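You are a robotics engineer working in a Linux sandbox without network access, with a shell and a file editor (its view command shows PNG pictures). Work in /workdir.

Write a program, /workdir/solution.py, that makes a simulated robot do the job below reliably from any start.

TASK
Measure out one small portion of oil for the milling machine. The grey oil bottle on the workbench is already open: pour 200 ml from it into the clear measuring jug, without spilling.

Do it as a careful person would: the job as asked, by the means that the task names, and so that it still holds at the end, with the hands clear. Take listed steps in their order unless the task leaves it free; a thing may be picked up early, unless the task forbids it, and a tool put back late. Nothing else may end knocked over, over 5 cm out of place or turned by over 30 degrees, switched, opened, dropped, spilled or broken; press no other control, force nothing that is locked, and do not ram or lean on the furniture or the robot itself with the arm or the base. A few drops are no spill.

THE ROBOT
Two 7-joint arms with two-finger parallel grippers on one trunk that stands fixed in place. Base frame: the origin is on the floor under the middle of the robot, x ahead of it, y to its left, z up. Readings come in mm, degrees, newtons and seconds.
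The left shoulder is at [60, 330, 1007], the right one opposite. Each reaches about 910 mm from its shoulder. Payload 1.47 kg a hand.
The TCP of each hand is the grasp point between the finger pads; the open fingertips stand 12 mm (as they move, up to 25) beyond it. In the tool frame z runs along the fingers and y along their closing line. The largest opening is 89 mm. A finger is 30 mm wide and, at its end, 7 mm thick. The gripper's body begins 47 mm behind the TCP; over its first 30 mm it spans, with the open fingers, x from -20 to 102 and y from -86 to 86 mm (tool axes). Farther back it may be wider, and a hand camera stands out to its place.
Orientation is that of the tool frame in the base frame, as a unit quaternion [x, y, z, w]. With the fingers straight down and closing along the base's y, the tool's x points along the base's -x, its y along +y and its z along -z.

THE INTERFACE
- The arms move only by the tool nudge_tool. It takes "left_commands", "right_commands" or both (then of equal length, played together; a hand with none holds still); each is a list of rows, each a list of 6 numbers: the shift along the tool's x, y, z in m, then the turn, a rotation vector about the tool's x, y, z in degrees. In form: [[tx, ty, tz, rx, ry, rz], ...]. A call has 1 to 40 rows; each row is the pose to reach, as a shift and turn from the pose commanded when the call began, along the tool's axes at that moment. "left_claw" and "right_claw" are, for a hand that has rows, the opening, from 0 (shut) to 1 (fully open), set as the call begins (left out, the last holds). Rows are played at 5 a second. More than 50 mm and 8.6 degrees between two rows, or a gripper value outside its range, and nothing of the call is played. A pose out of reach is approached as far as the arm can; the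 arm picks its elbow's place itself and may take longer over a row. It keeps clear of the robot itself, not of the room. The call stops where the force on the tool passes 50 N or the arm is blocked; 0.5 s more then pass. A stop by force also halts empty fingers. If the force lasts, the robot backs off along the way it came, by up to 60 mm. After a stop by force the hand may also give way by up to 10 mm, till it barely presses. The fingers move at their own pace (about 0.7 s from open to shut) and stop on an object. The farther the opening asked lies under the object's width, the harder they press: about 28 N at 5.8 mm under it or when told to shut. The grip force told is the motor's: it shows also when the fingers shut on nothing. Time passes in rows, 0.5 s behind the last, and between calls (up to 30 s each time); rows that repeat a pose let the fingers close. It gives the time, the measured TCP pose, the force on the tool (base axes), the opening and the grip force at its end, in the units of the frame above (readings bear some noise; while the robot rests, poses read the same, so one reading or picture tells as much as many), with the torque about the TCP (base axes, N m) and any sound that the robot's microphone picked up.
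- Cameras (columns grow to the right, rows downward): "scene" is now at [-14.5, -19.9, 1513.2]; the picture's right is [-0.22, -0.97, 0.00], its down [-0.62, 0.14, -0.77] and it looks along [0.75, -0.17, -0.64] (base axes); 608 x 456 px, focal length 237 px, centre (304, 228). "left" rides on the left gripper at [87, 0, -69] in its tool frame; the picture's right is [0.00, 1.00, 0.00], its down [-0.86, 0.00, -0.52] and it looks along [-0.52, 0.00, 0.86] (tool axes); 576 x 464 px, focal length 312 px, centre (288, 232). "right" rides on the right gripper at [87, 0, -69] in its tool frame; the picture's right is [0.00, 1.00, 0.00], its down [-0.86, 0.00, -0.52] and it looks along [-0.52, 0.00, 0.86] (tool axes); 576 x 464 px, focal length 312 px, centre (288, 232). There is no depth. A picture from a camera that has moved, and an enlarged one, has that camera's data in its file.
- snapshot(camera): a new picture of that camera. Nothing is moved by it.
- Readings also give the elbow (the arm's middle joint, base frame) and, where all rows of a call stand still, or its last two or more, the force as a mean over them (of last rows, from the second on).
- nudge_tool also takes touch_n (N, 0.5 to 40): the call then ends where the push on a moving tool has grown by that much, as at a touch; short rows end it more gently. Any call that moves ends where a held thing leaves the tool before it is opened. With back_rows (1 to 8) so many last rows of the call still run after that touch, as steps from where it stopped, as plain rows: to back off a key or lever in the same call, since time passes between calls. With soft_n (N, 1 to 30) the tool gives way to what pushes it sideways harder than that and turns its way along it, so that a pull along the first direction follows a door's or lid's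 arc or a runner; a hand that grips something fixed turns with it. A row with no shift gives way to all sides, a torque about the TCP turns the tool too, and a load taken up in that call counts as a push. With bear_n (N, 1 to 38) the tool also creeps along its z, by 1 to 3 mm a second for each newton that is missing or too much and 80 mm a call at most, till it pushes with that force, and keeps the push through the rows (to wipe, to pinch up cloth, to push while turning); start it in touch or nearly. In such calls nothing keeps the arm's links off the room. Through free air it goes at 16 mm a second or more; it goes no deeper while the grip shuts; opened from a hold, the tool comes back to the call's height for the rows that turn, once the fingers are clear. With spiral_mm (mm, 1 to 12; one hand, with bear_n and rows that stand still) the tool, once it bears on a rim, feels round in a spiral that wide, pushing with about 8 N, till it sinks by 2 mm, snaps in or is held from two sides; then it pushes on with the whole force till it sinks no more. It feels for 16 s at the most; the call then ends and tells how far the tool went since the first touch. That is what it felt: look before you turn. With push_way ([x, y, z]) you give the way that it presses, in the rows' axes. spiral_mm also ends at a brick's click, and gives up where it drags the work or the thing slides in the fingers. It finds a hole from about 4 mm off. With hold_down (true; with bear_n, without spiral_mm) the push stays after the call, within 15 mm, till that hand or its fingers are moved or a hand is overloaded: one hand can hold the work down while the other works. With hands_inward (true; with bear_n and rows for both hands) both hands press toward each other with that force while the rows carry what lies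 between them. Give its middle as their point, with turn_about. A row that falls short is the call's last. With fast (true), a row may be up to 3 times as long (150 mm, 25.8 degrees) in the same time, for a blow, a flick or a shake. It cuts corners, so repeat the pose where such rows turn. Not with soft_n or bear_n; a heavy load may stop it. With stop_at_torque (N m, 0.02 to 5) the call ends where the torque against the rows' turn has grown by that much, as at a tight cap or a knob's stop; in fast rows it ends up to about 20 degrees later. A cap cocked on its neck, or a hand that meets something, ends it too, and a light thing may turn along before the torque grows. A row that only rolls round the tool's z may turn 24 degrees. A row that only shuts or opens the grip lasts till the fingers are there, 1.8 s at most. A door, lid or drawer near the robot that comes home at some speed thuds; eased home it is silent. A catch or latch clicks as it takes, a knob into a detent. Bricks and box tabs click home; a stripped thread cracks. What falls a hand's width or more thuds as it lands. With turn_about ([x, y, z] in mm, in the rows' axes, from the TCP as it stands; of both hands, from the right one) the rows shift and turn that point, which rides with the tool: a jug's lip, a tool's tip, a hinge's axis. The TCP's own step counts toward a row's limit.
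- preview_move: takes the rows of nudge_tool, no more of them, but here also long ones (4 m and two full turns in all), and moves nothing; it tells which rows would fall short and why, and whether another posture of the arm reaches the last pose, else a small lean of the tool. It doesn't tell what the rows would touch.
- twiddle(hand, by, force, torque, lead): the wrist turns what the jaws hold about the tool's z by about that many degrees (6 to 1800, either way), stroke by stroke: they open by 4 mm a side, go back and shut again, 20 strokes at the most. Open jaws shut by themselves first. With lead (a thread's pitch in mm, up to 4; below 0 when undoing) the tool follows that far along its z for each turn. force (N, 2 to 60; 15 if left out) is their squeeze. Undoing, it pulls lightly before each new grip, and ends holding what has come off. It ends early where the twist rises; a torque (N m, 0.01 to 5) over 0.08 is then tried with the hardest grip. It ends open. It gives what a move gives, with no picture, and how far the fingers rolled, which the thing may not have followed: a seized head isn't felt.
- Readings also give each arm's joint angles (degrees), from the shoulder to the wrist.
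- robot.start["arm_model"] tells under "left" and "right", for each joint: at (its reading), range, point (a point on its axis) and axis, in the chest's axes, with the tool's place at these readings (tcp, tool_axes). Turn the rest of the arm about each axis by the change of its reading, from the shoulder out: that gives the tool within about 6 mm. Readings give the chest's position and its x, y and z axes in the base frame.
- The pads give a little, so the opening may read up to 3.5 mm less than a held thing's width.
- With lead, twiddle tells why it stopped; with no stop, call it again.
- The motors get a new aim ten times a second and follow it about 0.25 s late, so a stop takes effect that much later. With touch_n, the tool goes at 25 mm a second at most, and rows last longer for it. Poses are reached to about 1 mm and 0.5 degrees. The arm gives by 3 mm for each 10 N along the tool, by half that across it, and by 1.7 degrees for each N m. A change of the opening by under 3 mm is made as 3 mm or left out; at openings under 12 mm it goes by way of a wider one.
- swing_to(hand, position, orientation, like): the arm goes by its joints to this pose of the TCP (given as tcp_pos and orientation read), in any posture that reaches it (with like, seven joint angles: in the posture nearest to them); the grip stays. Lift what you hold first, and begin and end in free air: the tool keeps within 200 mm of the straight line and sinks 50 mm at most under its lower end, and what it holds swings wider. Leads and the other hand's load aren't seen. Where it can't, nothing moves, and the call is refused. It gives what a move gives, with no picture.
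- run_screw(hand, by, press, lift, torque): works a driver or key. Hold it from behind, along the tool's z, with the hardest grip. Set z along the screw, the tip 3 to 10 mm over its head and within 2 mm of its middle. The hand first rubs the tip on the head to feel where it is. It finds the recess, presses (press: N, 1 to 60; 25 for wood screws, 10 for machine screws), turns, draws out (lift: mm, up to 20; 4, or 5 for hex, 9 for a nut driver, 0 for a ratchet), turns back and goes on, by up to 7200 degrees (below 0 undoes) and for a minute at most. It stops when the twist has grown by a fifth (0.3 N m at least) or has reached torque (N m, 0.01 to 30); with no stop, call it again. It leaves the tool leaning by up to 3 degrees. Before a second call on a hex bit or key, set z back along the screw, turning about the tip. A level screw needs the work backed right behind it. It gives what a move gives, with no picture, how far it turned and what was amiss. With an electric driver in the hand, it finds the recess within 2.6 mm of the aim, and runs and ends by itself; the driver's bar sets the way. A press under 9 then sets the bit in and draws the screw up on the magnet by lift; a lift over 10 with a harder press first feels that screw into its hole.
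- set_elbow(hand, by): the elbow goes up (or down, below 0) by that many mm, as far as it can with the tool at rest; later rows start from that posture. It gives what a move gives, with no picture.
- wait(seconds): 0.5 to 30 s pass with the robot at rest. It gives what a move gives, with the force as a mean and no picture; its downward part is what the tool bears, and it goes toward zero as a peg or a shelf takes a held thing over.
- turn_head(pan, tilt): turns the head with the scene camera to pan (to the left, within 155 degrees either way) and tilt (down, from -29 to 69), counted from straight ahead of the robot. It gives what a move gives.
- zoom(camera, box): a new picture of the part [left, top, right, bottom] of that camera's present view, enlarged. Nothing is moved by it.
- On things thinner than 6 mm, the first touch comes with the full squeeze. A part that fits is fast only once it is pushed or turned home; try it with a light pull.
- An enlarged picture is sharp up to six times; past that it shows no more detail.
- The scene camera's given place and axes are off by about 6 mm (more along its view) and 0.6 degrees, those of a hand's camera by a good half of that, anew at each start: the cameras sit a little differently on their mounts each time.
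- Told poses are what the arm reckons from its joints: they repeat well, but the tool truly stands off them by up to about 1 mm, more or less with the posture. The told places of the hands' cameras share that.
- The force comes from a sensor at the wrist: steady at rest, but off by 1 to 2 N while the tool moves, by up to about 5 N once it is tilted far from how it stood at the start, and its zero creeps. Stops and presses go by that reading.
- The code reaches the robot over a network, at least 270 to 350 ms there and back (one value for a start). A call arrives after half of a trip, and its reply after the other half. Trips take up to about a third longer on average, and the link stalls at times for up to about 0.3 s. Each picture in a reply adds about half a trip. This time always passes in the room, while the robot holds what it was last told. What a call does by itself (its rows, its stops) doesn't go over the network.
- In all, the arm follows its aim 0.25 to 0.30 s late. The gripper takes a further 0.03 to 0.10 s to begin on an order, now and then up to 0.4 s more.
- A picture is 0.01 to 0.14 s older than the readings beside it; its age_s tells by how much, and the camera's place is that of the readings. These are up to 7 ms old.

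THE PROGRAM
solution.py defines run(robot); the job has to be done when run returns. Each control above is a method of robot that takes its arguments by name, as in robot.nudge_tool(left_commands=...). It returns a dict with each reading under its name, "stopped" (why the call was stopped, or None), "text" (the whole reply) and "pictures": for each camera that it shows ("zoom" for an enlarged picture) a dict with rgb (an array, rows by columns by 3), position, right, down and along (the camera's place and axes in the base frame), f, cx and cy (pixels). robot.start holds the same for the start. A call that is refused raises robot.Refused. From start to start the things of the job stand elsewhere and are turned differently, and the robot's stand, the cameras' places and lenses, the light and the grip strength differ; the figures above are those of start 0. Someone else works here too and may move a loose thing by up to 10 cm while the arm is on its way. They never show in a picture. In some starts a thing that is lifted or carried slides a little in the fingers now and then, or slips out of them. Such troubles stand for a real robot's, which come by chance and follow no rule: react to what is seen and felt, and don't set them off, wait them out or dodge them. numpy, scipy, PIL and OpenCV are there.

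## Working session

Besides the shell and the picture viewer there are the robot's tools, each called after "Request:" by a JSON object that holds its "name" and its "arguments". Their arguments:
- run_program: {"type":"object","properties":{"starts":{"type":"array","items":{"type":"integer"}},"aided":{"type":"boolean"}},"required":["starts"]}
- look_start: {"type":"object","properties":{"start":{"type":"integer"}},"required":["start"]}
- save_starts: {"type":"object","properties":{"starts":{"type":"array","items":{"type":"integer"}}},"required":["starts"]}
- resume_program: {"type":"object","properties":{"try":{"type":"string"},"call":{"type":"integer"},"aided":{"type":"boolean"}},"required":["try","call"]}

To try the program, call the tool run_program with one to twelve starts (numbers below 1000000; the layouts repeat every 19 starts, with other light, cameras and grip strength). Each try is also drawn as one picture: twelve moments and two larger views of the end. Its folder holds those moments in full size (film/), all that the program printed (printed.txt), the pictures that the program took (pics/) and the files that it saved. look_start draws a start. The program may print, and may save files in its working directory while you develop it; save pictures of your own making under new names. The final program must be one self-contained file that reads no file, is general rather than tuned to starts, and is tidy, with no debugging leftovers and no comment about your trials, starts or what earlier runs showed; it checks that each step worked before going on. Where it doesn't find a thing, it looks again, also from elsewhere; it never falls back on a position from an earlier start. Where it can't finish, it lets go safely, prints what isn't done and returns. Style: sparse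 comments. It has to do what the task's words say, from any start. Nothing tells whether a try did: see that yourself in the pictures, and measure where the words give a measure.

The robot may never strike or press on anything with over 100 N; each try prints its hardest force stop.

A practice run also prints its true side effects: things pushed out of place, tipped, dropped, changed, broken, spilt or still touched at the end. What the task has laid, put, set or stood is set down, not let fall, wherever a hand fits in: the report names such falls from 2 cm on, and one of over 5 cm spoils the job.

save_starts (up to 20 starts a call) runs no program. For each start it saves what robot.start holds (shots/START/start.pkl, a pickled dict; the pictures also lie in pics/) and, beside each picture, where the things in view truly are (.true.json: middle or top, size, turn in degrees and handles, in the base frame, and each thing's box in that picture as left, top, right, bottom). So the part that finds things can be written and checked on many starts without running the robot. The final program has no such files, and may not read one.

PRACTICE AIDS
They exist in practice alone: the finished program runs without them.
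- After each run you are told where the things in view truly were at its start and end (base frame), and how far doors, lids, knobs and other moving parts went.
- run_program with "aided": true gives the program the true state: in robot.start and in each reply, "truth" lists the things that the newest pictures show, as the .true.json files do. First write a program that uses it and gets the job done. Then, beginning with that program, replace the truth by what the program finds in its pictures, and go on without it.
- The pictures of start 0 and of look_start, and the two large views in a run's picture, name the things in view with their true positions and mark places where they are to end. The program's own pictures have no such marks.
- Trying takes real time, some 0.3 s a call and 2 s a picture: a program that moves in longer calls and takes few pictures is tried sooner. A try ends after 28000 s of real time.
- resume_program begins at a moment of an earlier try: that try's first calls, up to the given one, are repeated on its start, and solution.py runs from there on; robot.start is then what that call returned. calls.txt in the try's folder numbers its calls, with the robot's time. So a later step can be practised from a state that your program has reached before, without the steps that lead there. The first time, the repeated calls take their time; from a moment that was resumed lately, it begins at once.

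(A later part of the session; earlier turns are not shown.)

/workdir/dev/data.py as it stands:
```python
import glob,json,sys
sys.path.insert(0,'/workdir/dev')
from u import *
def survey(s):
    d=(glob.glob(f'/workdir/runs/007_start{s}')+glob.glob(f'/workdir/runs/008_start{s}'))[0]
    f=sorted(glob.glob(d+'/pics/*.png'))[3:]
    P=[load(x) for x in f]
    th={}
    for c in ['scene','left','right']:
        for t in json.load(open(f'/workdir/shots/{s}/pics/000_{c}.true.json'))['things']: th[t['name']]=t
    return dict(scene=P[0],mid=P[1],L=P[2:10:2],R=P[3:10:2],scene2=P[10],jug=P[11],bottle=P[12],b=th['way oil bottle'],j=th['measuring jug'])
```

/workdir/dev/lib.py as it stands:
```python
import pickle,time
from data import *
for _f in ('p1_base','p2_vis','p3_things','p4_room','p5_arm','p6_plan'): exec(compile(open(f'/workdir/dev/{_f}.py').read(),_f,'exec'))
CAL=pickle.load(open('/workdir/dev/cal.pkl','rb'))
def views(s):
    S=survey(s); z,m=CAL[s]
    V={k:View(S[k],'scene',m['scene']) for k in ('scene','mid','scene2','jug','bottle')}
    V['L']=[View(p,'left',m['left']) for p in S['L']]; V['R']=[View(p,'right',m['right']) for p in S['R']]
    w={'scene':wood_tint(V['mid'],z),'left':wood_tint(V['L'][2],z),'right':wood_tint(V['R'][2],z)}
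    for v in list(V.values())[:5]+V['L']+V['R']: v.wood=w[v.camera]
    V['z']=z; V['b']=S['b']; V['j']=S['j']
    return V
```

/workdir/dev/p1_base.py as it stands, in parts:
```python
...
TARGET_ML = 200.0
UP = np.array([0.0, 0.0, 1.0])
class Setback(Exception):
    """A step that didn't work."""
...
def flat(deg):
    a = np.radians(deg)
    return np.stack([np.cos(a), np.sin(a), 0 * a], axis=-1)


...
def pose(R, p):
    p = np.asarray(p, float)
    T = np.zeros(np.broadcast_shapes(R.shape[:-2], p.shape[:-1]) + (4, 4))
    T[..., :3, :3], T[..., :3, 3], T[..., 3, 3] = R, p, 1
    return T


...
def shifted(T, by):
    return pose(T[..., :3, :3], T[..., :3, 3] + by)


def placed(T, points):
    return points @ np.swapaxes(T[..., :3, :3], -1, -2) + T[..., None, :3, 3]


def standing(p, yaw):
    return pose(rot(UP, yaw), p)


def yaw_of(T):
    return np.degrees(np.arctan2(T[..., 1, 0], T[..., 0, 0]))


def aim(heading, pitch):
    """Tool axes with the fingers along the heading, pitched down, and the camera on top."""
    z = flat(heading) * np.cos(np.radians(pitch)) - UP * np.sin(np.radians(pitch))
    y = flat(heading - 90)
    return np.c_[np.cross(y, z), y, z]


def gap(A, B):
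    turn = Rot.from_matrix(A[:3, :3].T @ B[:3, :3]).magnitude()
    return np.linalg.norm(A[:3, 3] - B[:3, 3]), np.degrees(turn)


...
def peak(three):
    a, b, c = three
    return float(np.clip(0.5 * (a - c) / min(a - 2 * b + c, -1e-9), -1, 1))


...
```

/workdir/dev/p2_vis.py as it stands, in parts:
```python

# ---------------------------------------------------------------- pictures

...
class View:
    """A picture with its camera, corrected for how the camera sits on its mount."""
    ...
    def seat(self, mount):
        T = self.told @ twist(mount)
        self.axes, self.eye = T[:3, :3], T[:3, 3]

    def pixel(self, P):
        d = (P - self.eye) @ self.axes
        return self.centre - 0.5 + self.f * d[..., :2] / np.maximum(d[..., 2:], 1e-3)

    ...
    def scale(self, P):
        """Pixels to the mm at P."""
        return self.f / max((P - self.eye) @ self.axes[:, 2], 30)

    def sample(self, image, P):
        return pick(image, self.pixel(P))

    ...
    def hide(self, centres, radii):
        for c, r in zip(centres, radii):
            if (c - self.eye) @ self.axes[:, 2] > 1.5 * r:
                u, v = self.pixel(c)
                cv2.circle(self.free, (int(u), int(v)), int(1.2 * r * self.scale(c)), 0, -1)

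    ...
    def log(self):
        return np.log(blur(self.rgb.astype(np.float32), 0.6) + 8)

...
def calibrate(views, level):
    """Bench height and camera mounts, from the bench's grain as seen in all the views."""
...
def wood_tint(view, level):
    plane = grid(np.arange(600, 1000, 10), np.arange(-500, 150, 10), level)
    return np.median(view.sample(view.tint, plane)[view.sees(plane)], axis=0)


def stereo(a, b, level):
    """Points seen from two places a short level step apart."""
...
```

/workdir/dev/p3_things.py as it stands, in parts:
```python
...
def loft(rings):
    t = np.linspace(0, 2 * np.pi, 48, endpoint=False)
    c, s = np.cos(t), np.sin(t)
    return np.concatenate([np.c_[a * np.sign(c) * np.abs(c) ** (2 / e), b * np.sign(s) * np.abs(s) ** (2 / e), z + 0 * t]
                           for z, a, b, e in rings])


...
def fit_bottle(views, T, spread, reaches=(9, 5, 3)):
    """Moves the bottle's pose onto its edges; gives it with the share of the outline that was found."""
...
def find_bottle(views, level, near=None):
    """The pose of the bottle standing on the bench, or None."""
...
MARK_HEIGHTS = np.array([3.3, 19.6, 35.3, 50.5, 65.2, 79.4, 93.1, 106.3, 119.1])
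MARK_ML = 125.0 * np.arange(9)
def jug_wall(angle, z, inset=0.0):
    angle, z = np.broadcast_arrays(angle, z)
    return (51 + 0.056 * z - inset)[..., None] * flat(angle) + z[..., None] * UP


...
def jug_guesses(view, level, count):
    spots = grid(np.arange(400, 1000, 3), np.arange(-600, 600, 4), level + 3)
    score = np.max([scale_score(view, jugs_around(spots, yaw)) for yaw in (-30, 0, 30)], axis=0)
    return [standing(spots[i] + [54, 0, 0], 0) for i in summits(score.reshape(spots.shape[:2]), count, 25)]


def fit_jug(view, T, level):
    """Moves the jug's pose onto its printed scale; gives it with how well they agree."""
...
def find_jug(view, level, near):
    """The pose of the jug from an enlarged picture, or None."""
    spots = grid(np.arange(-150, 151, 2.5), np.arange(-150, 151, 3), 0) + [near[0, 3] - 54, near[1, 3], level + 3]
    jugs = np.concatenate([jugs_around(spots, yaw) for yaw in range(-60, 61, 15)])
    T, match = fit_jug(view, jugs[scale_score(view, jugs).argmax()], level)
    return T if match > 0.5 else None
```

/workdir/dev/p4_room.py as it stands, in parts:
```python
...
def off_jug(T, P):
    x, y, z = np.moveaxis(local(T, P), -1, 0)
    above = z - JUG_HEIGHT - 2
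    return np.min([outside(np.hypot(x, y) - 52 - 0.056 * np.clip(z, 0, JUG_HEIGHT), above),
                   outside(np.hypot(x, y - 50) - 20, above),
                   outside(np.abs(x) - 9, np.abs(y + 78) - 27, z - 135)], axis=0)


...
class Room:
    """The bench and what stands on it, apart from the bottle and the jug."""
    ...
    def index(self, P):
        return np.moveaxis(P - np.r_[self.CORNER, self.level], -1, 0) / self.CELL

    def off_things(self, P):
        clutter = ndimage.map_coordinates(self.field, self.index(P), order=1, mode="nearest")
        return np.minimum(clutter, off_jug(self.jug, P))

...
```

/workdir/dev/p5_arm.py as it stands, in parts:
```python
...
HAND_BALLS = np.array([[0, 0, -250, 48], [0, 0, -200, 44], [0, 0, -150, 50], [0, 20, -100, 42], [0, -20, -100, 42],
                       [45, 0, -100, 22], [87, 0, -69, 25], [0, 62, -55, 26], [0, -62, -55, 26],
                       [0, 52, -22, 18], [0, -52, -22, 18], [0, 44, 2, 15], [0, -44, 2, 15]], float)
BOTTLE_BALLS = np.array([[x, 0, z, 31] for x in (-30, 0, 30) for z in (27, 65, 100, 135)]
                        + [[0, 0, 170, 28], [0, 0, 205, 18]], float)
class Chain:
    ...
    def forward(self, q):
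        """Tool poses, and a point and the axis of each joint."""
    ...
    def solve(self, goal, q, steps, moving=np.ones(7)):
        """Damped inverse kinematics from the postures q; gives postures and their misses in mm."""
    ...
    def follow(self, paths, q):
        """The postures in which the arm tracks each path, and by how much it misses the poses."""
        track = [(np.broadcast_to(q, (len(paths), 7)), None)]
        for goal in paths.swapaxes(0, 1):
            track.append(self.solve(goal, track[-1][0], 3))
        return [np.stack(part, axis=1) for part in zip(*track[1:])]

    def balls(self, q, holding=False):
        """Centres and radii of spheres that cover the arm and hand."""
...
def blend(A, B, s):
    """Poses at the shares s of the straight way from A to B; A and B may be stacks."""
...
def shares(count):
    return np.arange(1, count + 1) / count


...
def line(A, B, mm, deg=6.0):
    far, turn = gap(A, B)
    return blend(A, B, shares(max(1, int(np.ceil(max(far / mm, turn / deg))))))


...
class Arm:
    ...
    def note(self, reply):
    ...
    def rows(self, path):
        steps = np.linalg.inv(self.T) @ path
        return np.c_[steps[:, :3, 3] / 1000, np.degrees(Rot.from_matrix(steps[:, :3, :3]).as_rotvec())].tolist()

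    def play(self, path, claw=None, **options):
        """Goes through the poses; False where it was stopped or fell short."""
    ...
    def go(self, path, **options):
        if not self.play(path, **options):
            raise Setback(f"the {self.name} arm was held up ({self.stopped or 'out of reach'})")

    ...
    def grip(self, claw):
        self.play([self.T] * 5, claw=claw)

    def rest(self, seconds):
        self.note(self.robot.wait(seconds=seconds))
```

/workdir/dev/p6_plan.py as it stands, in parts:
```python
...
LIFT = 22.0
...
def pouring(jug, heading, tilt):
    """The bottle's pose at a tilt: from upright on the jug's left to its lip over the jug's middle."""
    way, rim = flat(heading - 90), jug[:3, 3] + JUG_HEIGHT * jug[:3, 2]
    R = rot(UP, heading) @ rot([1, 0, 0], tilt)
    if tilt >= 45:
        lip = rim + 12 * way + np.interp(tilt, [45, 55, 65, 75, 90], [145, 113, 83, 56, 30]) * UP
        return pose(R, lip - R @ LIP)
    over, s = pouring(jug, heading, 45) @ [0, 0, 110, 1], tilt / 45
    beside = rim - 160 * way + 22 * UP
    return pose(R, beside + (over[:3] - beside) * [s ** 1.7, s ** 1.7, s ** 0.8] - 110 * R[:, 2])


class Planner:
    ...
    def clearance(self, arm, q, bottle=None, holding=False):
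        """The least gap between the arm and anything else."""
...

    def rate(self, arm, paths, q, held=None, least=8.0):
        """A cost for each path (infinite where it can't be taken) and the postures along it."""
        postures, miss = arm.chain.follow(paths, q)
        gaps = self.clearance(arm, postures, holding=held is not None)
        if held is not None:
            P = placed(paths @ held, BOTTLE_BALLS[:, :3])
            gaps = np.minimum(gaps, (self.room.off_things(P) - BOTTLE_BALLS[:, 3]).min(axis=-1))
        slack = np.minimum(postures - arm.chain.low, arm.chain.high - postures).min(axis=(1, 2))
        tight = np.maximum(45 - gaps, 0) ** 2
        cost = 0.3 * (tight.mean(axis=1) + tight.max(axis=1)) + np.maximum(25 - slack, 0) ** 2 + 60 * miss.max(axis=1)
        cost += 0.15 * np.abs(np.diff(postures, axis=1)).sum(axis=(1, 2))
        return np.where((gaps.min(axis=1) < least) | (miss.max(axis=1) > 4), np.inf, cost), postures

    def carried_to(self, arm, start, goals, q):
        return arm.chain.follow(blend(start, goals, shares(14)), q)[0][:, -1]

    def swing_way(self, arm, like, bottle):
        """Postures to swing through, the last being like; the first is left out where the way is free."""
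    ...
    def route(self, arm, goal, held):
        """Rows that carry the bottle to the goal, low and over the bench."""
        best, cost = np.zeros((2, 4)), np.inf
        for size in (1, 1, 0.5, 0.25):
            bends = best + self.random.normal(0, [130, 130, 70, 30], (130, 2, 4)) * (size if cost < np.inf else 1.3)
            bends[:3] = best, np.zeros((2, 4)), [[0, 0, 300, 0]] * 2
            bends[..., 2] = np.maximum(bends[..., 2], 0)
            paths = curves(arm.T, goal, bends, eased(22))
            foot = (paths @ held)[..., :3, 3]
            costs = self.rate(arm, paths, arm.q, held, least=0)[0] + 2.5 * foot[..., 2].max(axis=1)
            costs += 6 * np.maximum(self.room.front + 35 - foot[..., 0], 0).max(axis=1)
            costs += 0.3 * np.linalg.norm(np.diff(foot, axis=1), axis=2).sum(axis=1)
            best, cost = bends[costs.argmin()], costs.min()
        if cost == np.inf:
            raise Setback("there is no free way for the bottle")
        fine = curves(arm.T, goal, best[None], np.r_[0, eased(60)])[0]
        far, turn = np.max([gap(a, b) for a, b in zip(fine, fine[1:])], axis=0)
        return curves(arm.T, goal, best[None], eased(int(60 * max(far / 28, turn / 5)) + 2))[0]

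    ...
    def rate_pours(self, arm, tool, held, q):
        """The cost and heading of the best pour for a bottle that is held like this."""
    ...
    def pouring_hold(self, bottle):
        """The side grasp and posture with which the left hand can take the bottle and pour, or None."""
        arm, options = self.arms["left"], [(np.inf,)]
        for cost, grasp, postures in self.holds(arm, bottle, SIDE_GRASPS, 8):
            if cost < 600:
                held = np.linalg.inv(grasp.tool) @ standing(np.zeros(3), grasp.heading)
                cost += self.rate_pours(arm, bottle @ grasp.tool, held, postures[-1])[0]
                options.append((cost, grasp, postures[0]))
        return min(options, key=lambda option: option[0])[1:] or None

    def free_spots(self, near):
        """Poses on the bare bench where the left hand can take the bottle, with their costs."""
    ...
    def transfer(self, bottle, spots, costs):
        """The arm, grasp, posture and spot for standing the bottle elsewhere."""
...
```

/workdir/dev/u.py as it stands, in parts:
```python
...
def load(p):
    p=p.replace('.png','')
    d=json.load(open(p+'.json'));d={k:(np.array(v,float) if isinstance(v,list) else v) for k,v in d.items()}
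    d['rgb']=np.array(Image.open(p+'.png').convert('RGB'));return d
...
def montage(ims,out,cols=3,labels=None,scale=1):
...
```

View /tmp/m.png

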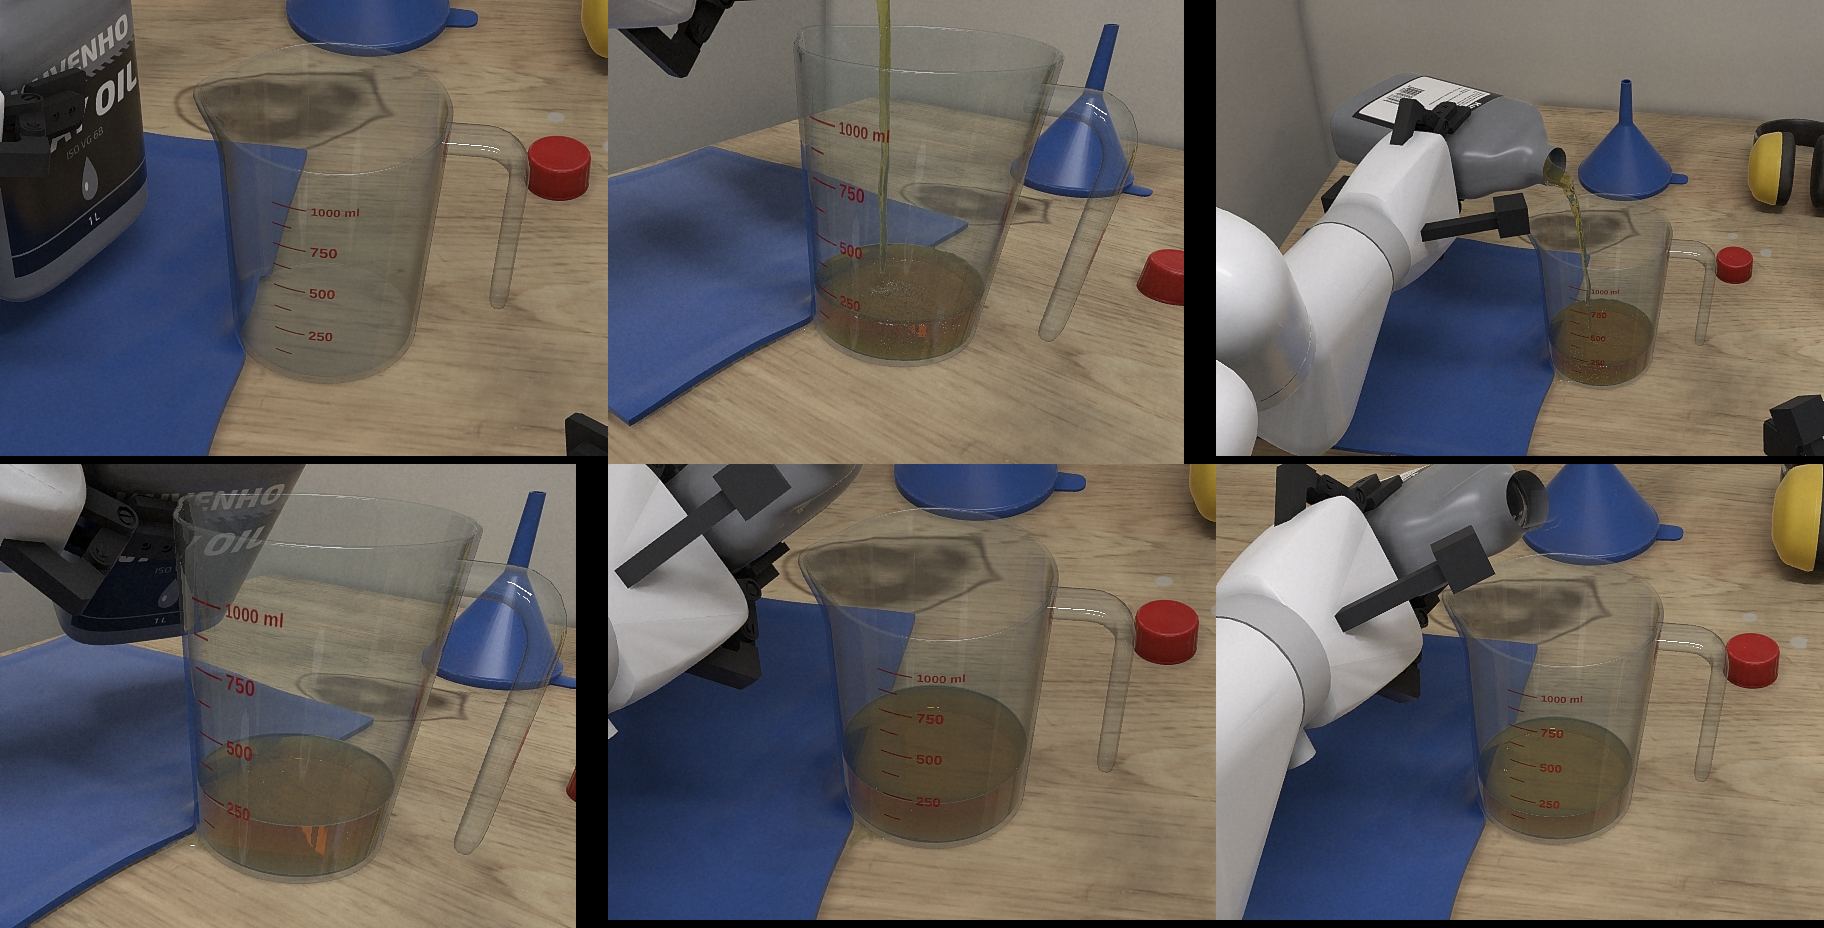

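```bash
cd /workdir/dev; cat > t9.py <<'E'
from lib import *
m=CAL[1][1]; z=CAL[1][0]
fs=sorted(glob.glob('/workdir/runs/006_start1/pics/*zoom.png'))
P=[load(f) for f in fs]; V=[View(p,'scene',m['scene']) for p in P if p['position'][2]>1400]
V2=[View(load('/workdir/runs/005_start1/pics/%s_zoom'%k),'scene',m['scene']) for k in ('025','081')]
ims=[];ims2=[]
for ref,seq in ((V[0],[V[k] for k in (0,4,5,6,7,8,10)]),(V2[0],V2[1:])):
    J=find_jug(ref,z,standing([698,120,z],0)); print(J[:3,3],np.degrees(J[:2,2]),yaw_of(J))
    d=J[:3,3]-ref.eye; a0=np.degrees(np.arctan2(d[1],d[0]))
    for v in seq:
        zs=np.arange(-10,50,0.25)[::-1]; ang=a0+np.arange(-90,270,0.8)
        X=(51+0.056*zs-1.0)[:,None,None]*flat(ang)+(J[:3,3]+zs[:,None]*J[:3,2])[:,None]
        im=v.sample(v.rgb,X); im=np.clip(im*1.6,0,255).astype(np.uint8)
        for zz in range(-10,50,10): cv2.line(im,(0,int((49.75-zz)*4)),(8,int((49.75-zz)*4)),(255,0,0),1)
        y=v.sample(v.log[...,1]-v.log[...,2],X)
        ims.append(np.hstack([im,np.dstack([np.clip(y*300+30,0,255).astype(np.uint8)]*3)]))
montage(ims,'/tmp/m.png',2)
E
python t9.py
```

```text
[695.2 120.3 885.2] [ 0.2 -2.1] 0.013595924242906914
[696.1 121.5 883.6] [ 0.5 -1.9] 0.9098425945879222
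```

View /tmp/m.png

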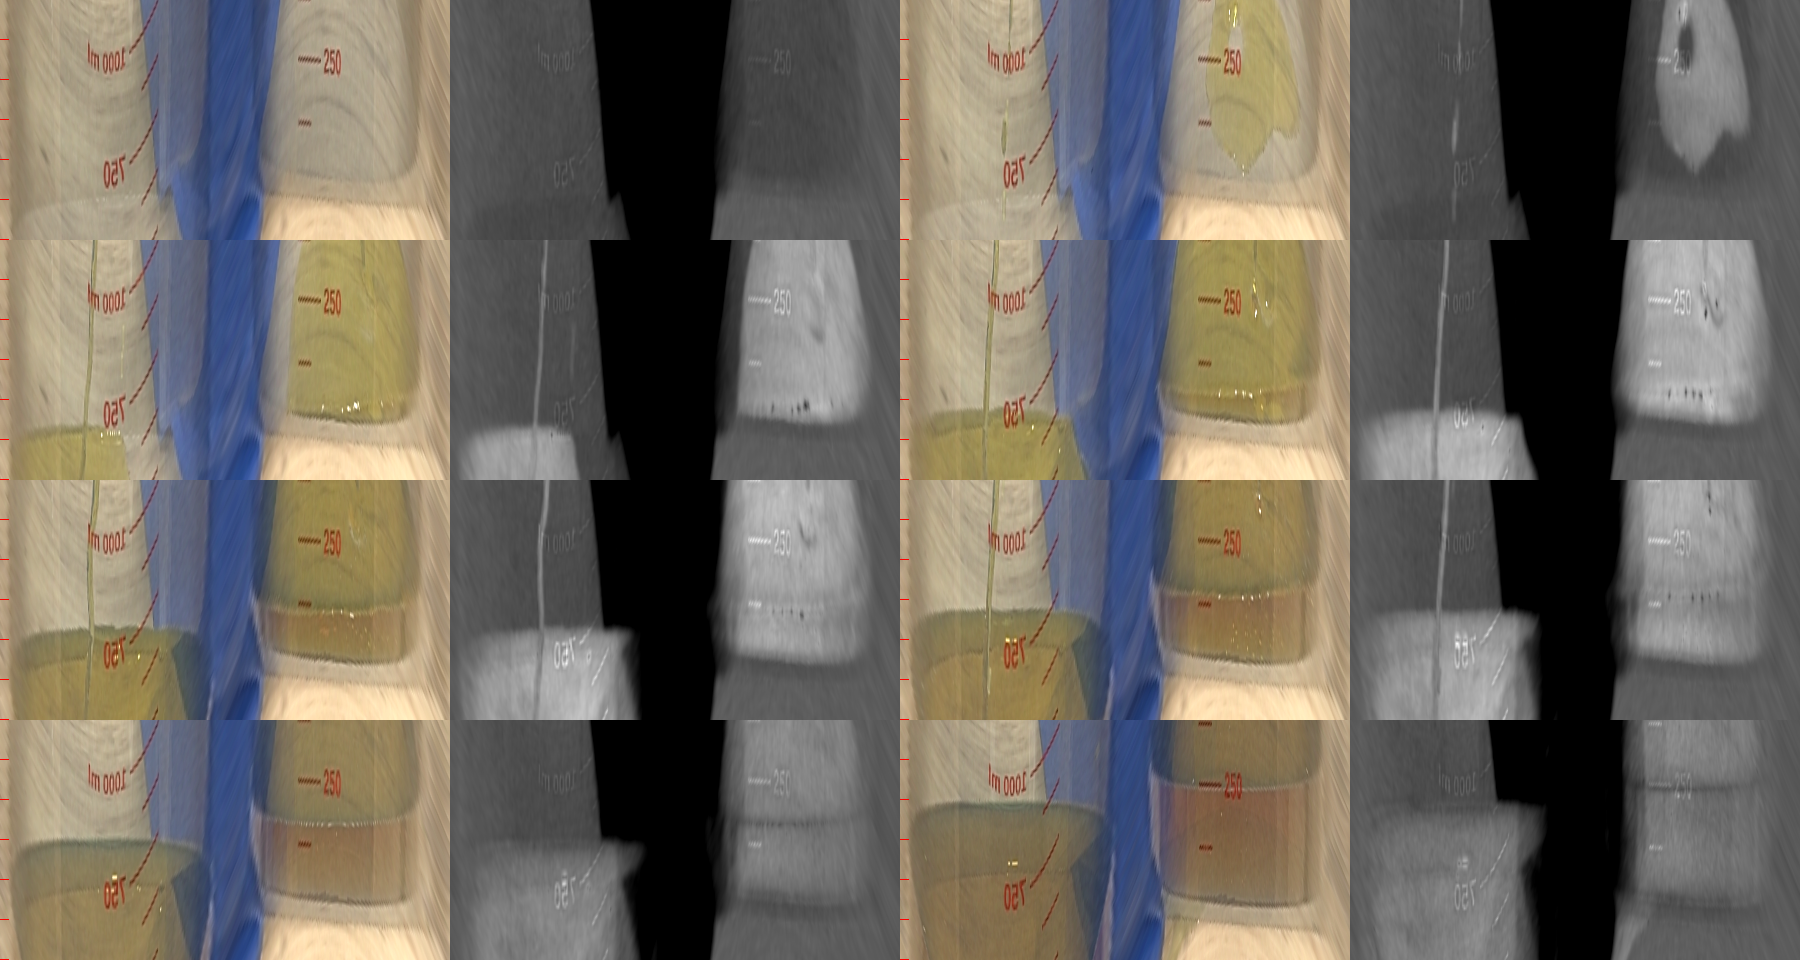

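```bash
cd /workdir/dev; cat > t10.py <<'E'
from t7 import *
J=standing([700,120,883.],0)
for gi in (0,1,2):
  g=SIDE_GRASPS[gi]
  held=np.linalg.inv(g.tool)@standing(np.zeros(3),g.heading)
  for h in (-50,-25,0):
    o=''
    for t in range(0,106,7):
        B=pouring(J,h,t); T=B@np.linalg.inv(held)
        hb=placed(T,HAND_BALLS[:,:3]*[1,.8,1]); a=off_jug(J,hb)-HAND_BALLS[:,3]
        pts=placed(B,np.concatenate(BOTTLE_PARTS+(loft([[z,58,28,4.3] for z in range(10,150,10)]),))); b=off_jug(J,pts).min()
        o+=' %d:%d(%d)/%d'%(t,a.min(),a.argmin(),b)
    print(gi,h,o)
E
python t10.py
```

```text
0 -50  0:45(7)/71 7:45(7)/71 14:40(7)/68 21:35(7)/62 28:29(7)/55 35:23(7)/47 42:20(7)/40 49:14(7)/39 56:7(7)/37 63:8(7)/32 70:14(7)/26 77:20(7)/21 84:25(7)/18 91:20(6)/17 98:22(6)/26 105:24(6)/31
0 -25  0:41(9)/66 7:41(9)/66 14:37(9)/63 21:32(9)/57 28:27(9)/50 35:23(9)/43 42:23(9)/36 49:16(9)/35 56:8(9)/34 63:7(9)/30 70:12(9)/25 77:18(9)/20 84:23(9)/18 91:20(6)/17 98:22(6)/26 105:24(6)/31
0 0  0:43(11)/62 7:43(11)/61 14:40(11)/58 21:35(11)/53 28:30(11)/46 35:26(11)/39 42:25(9)/33 49:19(9)/32 56:13(11)/32 63:13(11)/28 70:18(11)/23 77:23(11)/18 84:27(6)/17 91:20(6)/17 98:22(6)/26 105:24(6)/31
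1 -50  0:43(7)/71 7:43(7)/71 14:39(7)/68 21:33(7)/62 28:27(7)/55 35:21(7)/47 42:17(7)/40 49:12(7)/39 56:10(7)/37 63:15(7)/32 70:22(7)/26 77:29(7)/21 84:33(6)/18 91:27(6)/17 98:29(6)/26 105:32(6)/31
1 -25  0:40(9)/66 7:40(9)/66 14:36(9)/63 21:31(9)/57 28:26(9)/50 35:21(9)/43 42:21(9)/36 49:15(9)/35 56:8(9)/34 63:9(9)/30 70:15(9)/25 77:22(9)/20 84:27(9)/18 91:27(6)/17 98:29(6)/26 105:32(6)/31
1 0  0:43(11)/62 7:43(11)/61 14:40(11)/58 21:35(11)/53 28:30(11)/46 35:26(11)/39 42:23(9)/33 49:18(9)/32 56:13(11)/32 63:13(11)/28 70:17(11)/23 77:23(11)/18 84:27(11)/17 91:27(6)/17 98:29(6)/26 105:32(6)/31
2 -50  0:50(7)/71 7:49(7)/71 14:45(7)/68 21:39(7)/62 28:33(7)/55 35:28(9)/47 42:25(9)/40 49:19(9)/39 56:9(7)/37 63:7(7)/32 70:10(7)/26 77:15(7)/21 84:20(7)/18 91:19(6)/17 98:20(6)/26 105:22(6)/31
2 -25  0:43(9)/66 7:43(9)/66 14:40(9)/63 21:35(9)/57 28:30(9)/50 35:25(11)/43 42:25(11)/36 49:19(11)/35 56:10(9)/34 63:8(9)/30 70:12(9)/25 77:17(9)/20 84:22(9)/18 91:19(6)/17 98:20(6)/26 105:22(6)/31
2 0  0:45(11)/62 7:45(11)/61 14:42(11)/58 21:37(11)/53 28:32(11)/46 35:28(11)/39 42:27(11)/33 49:21(9)/32 56:15(9)/32 63:16(7)/28 70:20(7)/23 77:25(7)/18 84:27(6)/17 91:19(6)/17 98:20(6)/26 105:22(6)/31
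```

```bash
cd /workdir/dev; cat > t11.py <<'E'
from lib import *
R=np.r_[BOTTLE_RINGS,[[223,16,16,2]]]
for w in (1.0,1.5,2.0):
  x,y,z=np.mgrid[-60:60:1.,-30:30:1.,0:223:1.]+0.5
  a,b,e=[np.interp(z,R[:,0],R[:,k]) for k in (1,2,3)]
  ins=(np.abs(x/(a-w))**e+np.abs(y/(b-w))**e<1)&(z>w)
  y,z=y[ins],z[ins]
  print(w,len(y)/1000,{t:int((((y+16-w)*np.sin(np.radians(t))+(z-223)*np.cos(np.radians(t)))<0).sum()/1000) for t in (50,55,60,65,70,73,76,79,82,85,88,91,94)})
E
python t11.py; grep -n "^tilt\|^rows" ../runs/006_start1/printed.txt | cut -c1-170 | tail -32
```

```text
1.0 1004.988 {50: 991, 55: 985, 60: 974, 65: 949, 70: 904, 73: 863, 76: 802, 79: 704, 82: 565, 85: 423, 88: 283, 91: 146, 94: 36}
1.5 963.36 {50: 951, 55: 946, 60: 936, 65: 914, 70: 874, 73: 835, 76: 778, 79: 687, 82: 553, 85: 414, 88: 277, 91: 142, 94: 34}
2.0 942.392 {50: 931, 55: 927, 60: 919, 65: 898, 70: 860, 73: 823, 76: 770, 79: 683, 82: 552, 85: 414, 88: 277, 91: 144, 94: 36}
1:rows right 38.4 [0.8 0.1] [   9.8   -6.6   25.6  156.4  175.2   65.9 -174.8] None [69.5] [-0.5, 0.0, 0.2] [0.0, 0.02, -0.02] 88.8 0.1 []
2:rows left 43.3 [0.8 0.1] [ 26.2  22.8 -22.7 125.3 -14.2 -48.1 -29.5] None [90.3] [-0.2, -0.6, -8.3] [-0.05, 0.18, 0.14] 57.2 27.9 []
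3:rows left 47.8 [0.7 0.1] [ 35.3  29.5 -34.1 123.4  -7.8 -56.7 -56.6] None [70.9] [-0.7, -0.7, -7.1] [-0.09, 0.34, 0.08] 57.2 27.9 []
4:rows left 48.9 [0.6 0.3] [ 35.5  29.7 -34.3 123.2  -7.6 -56.9 -57.3] None [70.8] [-1.0, -0.7, -8.0] [-0.13, 0.17, 0.08] 57.2 28.0 []
5:tilt 77.0
6:rows left 50.9 [0.7 0.2] [ 35.7  30.1 -34.6 123.1  -7.3 -57.5 -58.3] None [69.3] [-0.8, -1.3, -8.1] [-0.12, 0.17, 0.16] 57.2 27.6 []
7:tilt 78.0
8:rows left 53.0 [0.8 0.2] [ 36.   30.3 -34.9 123.   -7.1 -57.7 -59. ] None [69.] [-0.8, -1.4, -7.6] [-0.09, 0.23, 0.17] 57.2 27.3 []
9:tilt 79.0
10:rows left 55.0 [1.  0.2] [ 36.2  30.4 -35.2 122.9  -7.  -57.8 -59.9] None [69.4] [-0.8, -1.1, -7.4] [-0.09, 0.25, 0.12] 57.2 28.0 []
11:tilt 80.0
12:rows left 57.0 [0.6 0.2] [ 36.4  30.5 -35.5 123.2  -7.  -58.1 -60.7] None [68.1] [-1.2, -1.2, -7.3] [-0.08, 0.26, 0.15] 57.2 28.1 []
13:tilt 81.0
14:rows left 59.1 [0.4 0.3] [ 36.7  30.7 -35.8 123.1  -6.8 -58.4 -61.5] None [67.9] [-1.2, -1.1, -7.2] [-0.07, 0.24, 0.14] 57.2 28.6 []
15:tilt 82.0
16:rows left 61.3 [0.4 0.1] [ 36.9  31.2 -36.  122.8  -6.4 -58.9 -62.4] None [66.4] [-1.1, -1.4, -7.3] [-0.07, 0.19, 0.17] 57.2 27.9 []
17:tilt 83.0
18:rows left 64.0 [0.3 0.1] [ 37.1  31.4 -36.3 122.7  -6.2 -59.2 -63.2] None [66.2] [-1.2, -1.3, -6.9] [-0.06, 0.17, 0.18] 57.2 27.0 []
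19:tilt 84.0
20:rows left 66.1 [0.5 0.2] [ 37.3  31.8 -36.6 122.6  -6.  -59.6 -64. ] None [64.8] [-1.0, -1.2, -6.3] [-0.04, 0.2, 0.14] 57.2 27.8 []
21:tilt 85.0
22:rows left 68.9 [1.2 0.3] [ 31.2  26.  -28.8 124.4 -10.7 -52.  -43. ] None [80.4] [-1.1, -0.9, -6.3] [-0.12, 0.2, 0.11] 57.2 27.6 []
```

```bash
cd /workdir/dev; python - <<'E'
import re
s=open('p6_plan.py').read()
s=s.replace("np.interp(tilt, [45, 55, 65, 75, 90], [145, 113, 83, 56, 30])","np.interp(tilt, [45, 55, 65, 75, 88], [157, 128, 96, 66, 38])")
old=s[s.index("    def rate(self"):s.index("        slack = np.minimum")]
new='''    def gaps(self, arm, paths, postures, held):
        gaps = self.clearance(arm, postures, holding=held is not None)
        if held is None:
            return gaps
        P = placed(paths @ held, BOTTLE_BALLS[:, :3])
        return np.minimum(gaps, (self.room.off_things(P) - BOTTLE_BALLS[:, 3]).min(axis=-1))

    def rate(self, arm, paths, q, held=None, least=8.0):
        """A cost for each path (infinite where it can't be taken) and the postures along it."""
        postures, miss = arm.chain.follow(paths, q)
        gaps = self.gaps(arm, paths, postures, held)
'''
s=s.replace(old,new)
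s=s.replace('''        best, cost = np.zeros((2, 4)), np.inf
''','''        ends = np.array([arm.T, goal])
        least = min(0, self.gaps(arm, ends, np.r_[[arm.q], self.carried_to(arm, arm.T, ends[1:], arm.q)], held).min() - 3)
        best, cost = np.zeros((2, 4)), np.inf
''').replace("self.rate(arm, paths, arm.q, held, least=0)[0] + 2.5","self.rate(arm, paths, arm.q, held, least)[0] + 2.5")
s=s.replace('''                options.append((cost, grasp, postures[0]))
        return min''','''                options += [(cost, grasp, postures[0])] * int(cost < 1500)
        return min''')
open('p6_plan.py','w').write(s)
E
cat > p7_job.py <<'E'


# ---------------------------------------------------------------- the oil

# What the bottle can hold at each tilt.
TILTS = np.array([50, 60, 65, 70, 73, 76, 79, 91, 96, 105])
CAPACITY_ML = np.array([990, 950, 920, 874, 835, 778, 687, 142, -30, -200])


def tilt_keeping(ml):
    return float(np.interp(-ml, -CAPACITY_ML, TILTS))


def oil_in(jug, view):
    """The volume in the jug, from the far edge of the oil's surface; a puddle counts as a little."""
    away = jug[:3, 3] - view.eye
    arc = np.degrees(np.arctan2(away[1], away[0])) + np.linspace(-55, 55, 45)
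    z = np.arange(-2, 70, 0.25)
    blue = view.sample(view.log[..., 2], jug_wall(arc, z[:, None], 3.0) + jug[:3, 3] + z[:, None, None] * (jug[:3, 2] - UP))
    step = ndimage.gaussian_filter1d(np.median(blue[8:] - blue[:-8], axis=1), 1.5)
    k = 1 + step[1:-1].argmax()
    floor = placed(jug, jug_wall(np.arange(0, 360, 10), 4.0, np.arange(10, 50, 5)[:, None]))
    yellow = (view.sample(view.tint, floor)[..., 1] - view.wood[1] > 0.15).mean()
    if step[k] < 0.15:
        return 30 * yellow
    return max(30 * yellow, np.interp(z[k + 4] + 0.25 * peak(step[k - 1:k + 2]), MARK_HEIGHTS, MARK_ML))


# ---------------------------------------------------------------- the job

HOME = {"right": (pose(aim(10, 35), [480, -400, 1250]), [5, -40, 0, 130, 0, 40, 0]),
        "left": (pose(aim(-10, 35), [480, 320, 1250]), [12, -40, 0, 130, 0, 40, 0])}


class Eyes:
    def __init__(self, robot, arms):
        self.robot, self.arms = robot, arms
        self.mounts, self.wood, self.head = {}, {}, None

    def view(self, pic, camera):
        view = View(pic, camera, self.mounts.get(camera, np.zeros(6)), self.wood.get(camera))
        for arm in self.arms.values():
            if arm.name != camera:
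                view.hide(*arm.chain.balls(arm.q, arm.width < 70))
        return view

    def snap(self, camera):
        return self.view(self.robot.snapshot(camera=camera)["pictures"][camera], camera)

    def turn(self, pan):
        self.robot.turn_head(pan=pan, tilt=38)
        self.head = self.snap("scene")

    def zoom(self, at, half):
        """The head's view of what lies within about half mm of a point."""
        size = np.array(self.head.rgb.shape[1::-1])
        box = size * np.clip(2 * half * self.head.scale(at) / size[1], 1 / 6, 1)
        corner = np.clip(self.head.pixel(at) - box / 2, 0, size - box)
        reply = self.robot.zoom(camera="scene", box=np.r_[corner, corner + box].round().astype(int).tolist())
        return self.view(reply["pictures"]["zoom"], "scene")

    def tune(self, views, level):
        level, self.mounts = calibrate(views, level)
        self.wood = {v.camera: wood_tint(v, level) for v in views}
        return level

    def adjust(self, views):
        for v in views:
            v.seat(self.mounts[v.camera])
            v.wood = self.wood[v.camera]


class Job:
    def __init__(self, robot):
        self.robot = robot
        self.arms = {name: Arm(robot, name) for name in HOME}
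        self.eyes = Eyes(robot, self.arms)
        self.room = self.plan = self.bottle = self.origin = None
        self.carrier = self.grasp = self.held = self.heading = None
        self.weight, self.tilt, self.poured, self.measured = 0.0, 0.0, 0.0, False

    # ------------------------------------------------------------ looking

    def hover(self, ahead, inward):
        """Moves both hands to an offset from their resting places."""
        goals = {arm: shifted(HOME[arm.name][0], [ahead, side * dy, 0])
                 for arm, side, dy in zip(self.arms.values(), (1, -1), inward)}
        count = int(max(gap(arm.T, T)[0] for arm, T in goals.items()) / 45) + 1
        reply = self.robot.nudge_tool(**{f"{arm.name}_commands": arm.rows(blend(arm.T, T, shares(count)))
                                         for arm, T in goals.items()})
        for arm, T in goals.items():
            arm.note(reply)
            arm.T = arm.at if arm.stopped else T
        if reply["stopped"]:
            raise Setback(f"the arms were held up ({reply['stopped']})")

    def survey(self, attempt):
        """Finds the bench, the bottle, the jug and all that is in the way; each attempt looks from elsewhere."""
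        eyes, aside = self.eyes, (0, 1, -1)[attempt % 3]
        hands = []
        for ahead, inward in ((0, (0, 60)), (70, (0, 60)), (70, (200, 230)), (0, (200, 230))):
            self.hover(ahead, np.array(inward) + [30 * aside, -30 * aside])
            hands.append([eyes.snap(name) for name in self.arms])
        self.hover(0, (0, 0))
        eyes.turn(-3 + 10 * aside)
        middle = eyes.zoom(np.array([720, -20 + 120 * aside, 930]), 330)
        views = [middle, *hands[0], *hands[2]]
        level = eyes.tune(views, 880.0)
        eyes.adjust([eyes.head, middle, *np.ravel(hands)])
        bottle = find_bottle(views, level)
        if bottle is None:
            raise Setback("no standing bottle is seen")
        jugs = (find_jug(eyes.zoom(guess[:3, 3] + 70 * UP, 125), level, guess) for guess in jug_guesses(middle, level, 3))
        jug = next((jug for jug in jugs if jug is not None), None)
        if jug is None:
            raise Setback("the jug isn't seen")
        clouds = [stereo(a, b, level) for first, second in ((0, 1), (3, 2)) for a, b in zip(hands[first], hands[second])]
        self.room = Room(clouds, views + [eyes.head], level, bottle, jug)
        self.plan, self.bottle = Planner(self.arms, self.room, eyes.head.eye), bottle

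    def bottle_views(self, arm):
        return [self.eyes.snap(arm.name), self.eyes.zoom(self.bottle[:3, 3] + 110 * UP, 200)]

    def watch_bottle(self, arm, refine):
        """Checks that the bottle still stands where it was seen."""
        views = self.bottle_views(arm)
        T, share = fit_bottle(views, self.bottle, (10, 10, 0, 0, 0, 10))
        far, turn = gap(T, self.bottle)
        if share < 0.3 or far > 12 or turn > 10:
            found = find_bottle(views, self.room.level, self.bottle)
            self.bottle = self.bottle if found is None else found
            raise Setback("the bottle isn't where it was")
        if refine:
            self.bottle = T

    def watch_jug(self):
        """Checks that the jug still stands where it was seen, and reads it."""
        room = self.room
        view = self.eyes.zoom(room.jug[:3, 3] + 70 * UP, 125)
        T, match = fit_jug(view, room.jug, room.level)
        if match < 0.6:
            T = find_jug(self.eyes.zoom(room.jug[:3, 3] + 70 * UP, 200), room.level, room.jug)
            room.jug = room.jug if T is None else T
            raise Setback("the jug isn't where it was")
        room.jug = T
        return oil_in(T, view)

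    def watch_hold(self):
        """Finds how the bottle lies in the fingers."""
        arm = self.carrier
        T = arm.at @ self.held
        T, share = fit_bottle([self.eyes.zoom(T[:3, 3] + 130 * T[:3, 2], 170)], T, (10, 1, 10, 1, 6, 1), (16, 8, 4))
        return T, share

    # ------------------------------------------------------------ handling

    def swing(self, arm, T, like):
        *via, like = self.plan.swing_way(arm, like, self.bottle) if self.plan else [like]
        for q in via:
            arm.swing(arm.chain.forward(q[None])[0][0], q)
        arm.swing(T, like)

    def park(self, arm):
        T, like = HOME[arm.name]
        like = arm.chain.solve(T, np.array([like], float), 20)[0][0]
        if gap(arm.T, T)[0] > 3 or np.abs(arm.q - like).max() > 30:
            self.swing(arm, T, like)

    def take(self, arm, grasp, posture):
        self.swing(arm, self.bottle @ grasp.above, posture)
        self.reacher = arm
        for stage in (grasp.before, blend(grasp.before, grasp.tool, shares(2))[0]):
            self.watch_bottle(arm, True)
            arm.go(line(arm.T, self.bottle @ stage, 35))
        self.watch_bottle(arm, False)
        arm.go(line(arm.T, self.bottle @ grasp.tool, 14))
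        self.watch_bottle(arm, False)
        arm.rest(0.8)
        unladen = arm.force[2]
        arm.grip(0)
        if abs(arm.width - grasp.width) > 5:
            raise Setback("the fingers didn't close on the bottle")
        self.origin = self.bottle if self.origin is None else self.origin
        self.carrier, self.grasp, self.held = arm, grasp, np.linalg.inv(grasp.tool) @ standing(np.zeros(3), grasp.heading)
        self.bottle = self.bottle @ standing(np.zeros(3), grasp.heading)
        arm.go(line(arm.T, shifted(arm.T, LIFT * UP), 5))
        arm.rest(1.2)
        self.weight = unladen - arm.force[2]
        if self.weight < 1.5:
            raise Setback("the bottle didn't come up")

    def carry(self, bottle):
        arm = self.carrier
        arm.go(self.plan.route(arm, bottle @ np.linalg.inv(self.held), self.held))

    def put_down(self, spot):
        arm = self.carrier
        self.carry(shifted(spot, LIFT * UP))
        arm.play(line(arm.T, shifted(arm.T, -(LIFT + 14) * UP), 1.2), touch_n=3)
        if not arm.stopped:
            raise Setback("the bottle didn't meet the bench")
        self.bottle, self.carrier = spot, None
        self.let_go(arm)
        self.watch_bottle(arm, True)
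        self.park(arm)

    def let_go(self, arm):
        arm.grip(1)
        arm.go(arm.T @ np.linalg.inv(self.grasp.tool) @ self.grasp.way_in[-2::-1])
        self.reacher = None

    def move_bottle(self, spots, costs):
        arm, grasp, posture, spot = self.plan.transfer(self.bottle, spots, costs)
        self.take(arm, grasp, posture)
        self.put_down(spot @ standing(np.zeros(3), grasp.heading))

    # ------------------------------------------------------------ pouring

    def tip(self, tilt, step, hold=0):
        """Tilts the bottle over the jug, by at most step degrees a row, after so many rows at rest."""
        tilts = self.tilt + (tilt - self.tilt) * shares(int(abs(tilt - self.tilt) / step) + 1)
        path = [self.carrier.T] * hold + [pouring(self.room.jug, self.heading, t) @ np.linalg.inv(self.held) for t in tilts]
        self.tilt = max(self.tilt, tilt)
        self.carrier.go(path)
        self.tilt = tilt

    def dose(self, content):
        """Lets oil run until the jug, with what is still on its way, holds the target."""
        arm, kept = self.carrier, content + 60
        self.tip(tilt_keeping(kept), 2.5)
        history = [(arm.time, self.poured)]
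        first = self.poured
        while self.tilt < TILTS[-1]:
            ml = oil_in(self.room.jug, self.eyes.zoom(self.room.jug[:3, 3] + 70 * UP, 125))
            history.append((arm.time, ml))
            (then, before), cycle = history[max(len(history) - 3, 0)], history[-1][0] - history[-2][0]
            flow = max((ml - before) / max(arm.time - then, 1), 0)
            missing = TARGET_ML - ml - 1.6 * flow
            self.log("dose", arm.time, self.tilt, kept, ml, flow, arm.force)
            if missing < flow * cycle:
                self.tip(self.tilt - 22, 5.5, int(max(missing, 0) / max(flow, 1) / 0.2))
                return
            wanted = np.clip(missing / 6, 6, 15)
            kept -= 28 if ml < first + 5 else np.clip(flow * cycle + 3 * (wanted - flow), -25, 35)
            self.tip(tilt_keeping(kept), 2.5)
        raise Setback("the bottle runs dry")

    def pour(self):
        arm = self.carrier
        self.watch_jug()
        self.heading = self.plan.rate_pours(arm, arm.T, self.held, arm.q)[1]
        self.carry(pouring(self.room.jug, self.heading, 0))
        self.poured = self.watch_jug()
        self.watch_hold()
        self.tip(45, 3.5)
        self.poured = self.watch_jug()
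        self.watch_hold()
        self.dose((self.weight - 0.6) / 0.0086)
        arm.rest(3)
        self.poured = self.watch_jug()
        self.log("poured", self.poured)
        self.measured = True
        self.tip(0, 4)

    # ------------------------------------------------------------ the whole

    def work(self, attempt):
        for arm in self.arms.values():
            self.park(arm)
        self.survey(attempt)
        if not self.measured:
            if self.plan.pouring_hold(self.bottle) is None:
                self.move_bottle(*self.plan.free_spots(self.bottle))
            hold = self.plan.pouring_hold(self.bottle)
            if hold is None:
                raise Setback("the bottle can't be held for pouring")
            self.take(self.arms["left"], *hold)
            self.pour()
            self.put_down(self.bottle)
        if gap(self.bottle, self.origin)[0] > 25:
            self.move_bottle(self.origin[None], np.zeros(1))

    def recover(self):
        if self.carrier and self.carrier.width > self.grasp.width - 8:
            if self.tilt:
                self.tip(0, 5)
            self.put_down(self.bottle)
        self.carrier = None
        for arm in self.arms.values():
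            if arm is getattr(self, "reacher", None):
                arm.grip(1)
                arm.go(line(arm.T, shifted(arm.T, -80 * arm.T[:3, 2]), 25))
                self.reacher = None
            self.park(arm)


def run(robot):
    job = Job(robot)
    for attempt in range(4):
        try:
            job.work(attempt)
            print(f"Done: about {job.poured:.0f} ml of oil are in the jug.")
            return
        except (Setback, robot.Refused) as trouble:
            print(f"Setback: {trouble}.")
            job.log("setback", str(trouble))
            job.recover()
E
cat > hooks.py <<'E'


# ---- development hooks
import pickle as _pk, time as _tm
_F = open("log.txt", "w")
np.set_printoptions(precision=1, suppress=True, linewidth=200)
def _log(*a):
    print(*[round(float(x), 2) if isinstance(x, (float, np.floating)) else x for x in a], file=_F, flush=True)
Job.log = staticmethod(_log)
_TRUTH = {}
_VIEWS = []
def _ps(T):
    return "None" if T is None else "[%.1f %.1f %.1f y%.1f t%.1f]" % (*T[:3, 3], yaw_of(T), np.degrees(np.arccos(min(T[2, 2], 1))))
class _Spy:
    def __init__(s, r): s.r = r; s.start = r.start; s.Refused = r.Refused; s.n = 0
    def __getattr__(s, name):
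        def f(**k):
            s.n += 1
            r = getattr(s.r, name)(**k)
            for t in r.get("truth") or []:
                key = (t["centre"], t.get("yaw"), t.get("tilt"))
                old = _TRUTH.get(t["name"])
                if old is None and ("bottle" in t["name"] or "jug" in t["name"]) or old is not None and (np.abs(np.array(old[0]) - key[0]).max() > 1.5 or abs((old[1] or 0) - (key[1] or 0)) > 1.5):
                    _log("   TRUTH", t["name"], key)
                _TRUTH[t["name"]] = key if old is None or np.abs(np.array(old[0]) - key[0]).max() > 1.5 or abs((old[1] or 0) - (key[1] or 0)) > 1.5 else old
            if name in ("nudge_tool", "swing_to", "wait"):
                for h in ("left", "right"):
                    if h + "_commands" in k and len(k) < 4 and not ("left_commands" in k and "right_commands" in k) or k.get("hand") == h:
                        _log("  #%d" % s.n, name, h, len(k.get(h + "_commands", [])), r["time"], np.array(r[h + "_tcp_pos"]), np.array(r[h + "_joint angles"]).round().astype(int), "F", np.array(r[h + "_wrist_force"]), "M", r[h + "_moment"], r[h + "_grip_width"], r["stopped"] or "", [l for l in r["text"].split("\n") if "sound" in l or "heard" in l] or "")
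            _SPY[0] = s.n
            return r
        return f
_SPY = [0]
def _wrap(cls, name, after):
    old = getattr(cls, name) if cls else globals()[name]
    def f(*a, **k):
        t = _tm.process_time(); r = old(*a, **k); after(r, a, _tm.process_time() - t); return r
    setattr(cls, name, f) if cls else globals().__setitem__(name, f)
def _keep(v, a, t):
    v.n = _SPY[0]
    _VIEWS.append(dict(n=v.n, camera=v.camera, mount=a[0].mounts.get(v.camera), wood=v.wood, q={k: (x.q, x.width, x.at) for k, x in a[0].arms.items()}, f=v.f, centre=v.centre,
                       jug=_JOB[0].room.jug if _JOB[0].room else None, bottle=_JOB[0].bottle, held=_JOB[0].held, tilt=_JOB[0].tilt, time=max(x.time for x in a[0].arms.values()), level=_JOB[0].room.level if _JOB[0].room else None))
    _pk.dump(_VIEWS, open("views.pkl", "wb"))
_JOB = [None]
_wrap(Job, "__init__", lambda r, a, t: _JOB.__setitem__(0, a[0]))
_wrap(Eyes, "view", _keep)
_wrap(Job, "survey", lambda r, a, t: (_log("survey", t, a[0].room.level, a[0].room.front, a[0].room.left, _ps(a[0].bottle), _ps(a[0].room.jug)), _pk.dump((a[0].room.__dict__, a[0].bottle), open("room%d.pkl" % a[1], "wb"))))
_wrap(None, "fit_bottle", lambda r, a, t: len(a[0]) < 3 and _log(" fit_bottle", a[0][0].n, _ps(a[1]), "->", _ps(r[0]), r[1]))
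_wrap(None, "fit_jug", lambda r, a, t: _log(" fit_jug", a[0].n, _ps(r[0]), r[1]))
_wrap(Job, "take", lambda r, a, t: _log("taken", a[1].name, "neck" if a[2].by_neck else "side", a[2].heading, "weight", a[0].weight))
_wrap(Planner, "pouring_hold", lambda r, a, t: _log("pouring_hold", r is not None, t))
_wrap(Planner, "transfer", lambda r, a, t: _log("transfer", r[0].name, r[1].by_neck, _ps(r[3]), t))
_run = run
def run(robot):
    _run(_Spy(robot))
E
cat > dry.py <<'E'
Job.dose = lambda self, content: None
E
cat > mk.sh <<'E'
#!/bin/bash
cd /workdir/dev; cat p1_base.py p2_vis.py p3_things.py p4_room.py p5_arm.py p6_plan.py p7_job.py "$@" > ../solution.py; python -m py_compile ../solution.py
E
chmod +x mk.sh; ./mk.sh hooks.py dry.py; python t7.py 1 4 11 2>&1 | cut -c1-400
```

```text
1 POUR h-43 p0 <1 c72>[n8 c84] c393 h-10 [n38 c41 h76 e33][n26 c16 h237 e226][ 71  39 -64 127  21 -51 -78][n38 c37 h68 e45][n8 c84]<1 c59> 2.6s
4 MOVE right neck=True h29 to [ 655. -130.] turn -54 <1 c80>[n8 c69][n26 c27 h21 e43][n8 c131]<1 c62>
     POUR h5 p20 <1 c60>[n8 c66] c740 h0 [n41 c24 h65 e36][n26 c15 h240 e194][   7    8    7  115 -150   38   54][n56 c25 h116 e37][n8 c66]<1 c59>
     BACK right neck=True turn 54 off 0<1 c74>[n8 c142][n36 c18 h21 e105][n8 c51]<1 c62> 6.1s
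11 MOVE left neck=False h-81 to [ 625. -100.] turn 26 <1 c78>[n8 c72][n11 c99 h21 e42][n8 c83]<1 c59>
     POUR h-55 p0 <1 c80>[n8 c61] c393 h-10 [n41 c40 h59 e40][n26 c16 h239 e227][ 49  37 -50 117  14 -51 -81][n41 c43 h58 e36][n8 c60]<1 c59>
     BACK left neck=False turn -26 off 0<1 c73>[n8 c83][n11 c97 h21 e41][n8 c72]<1 c59> 6.8s
```

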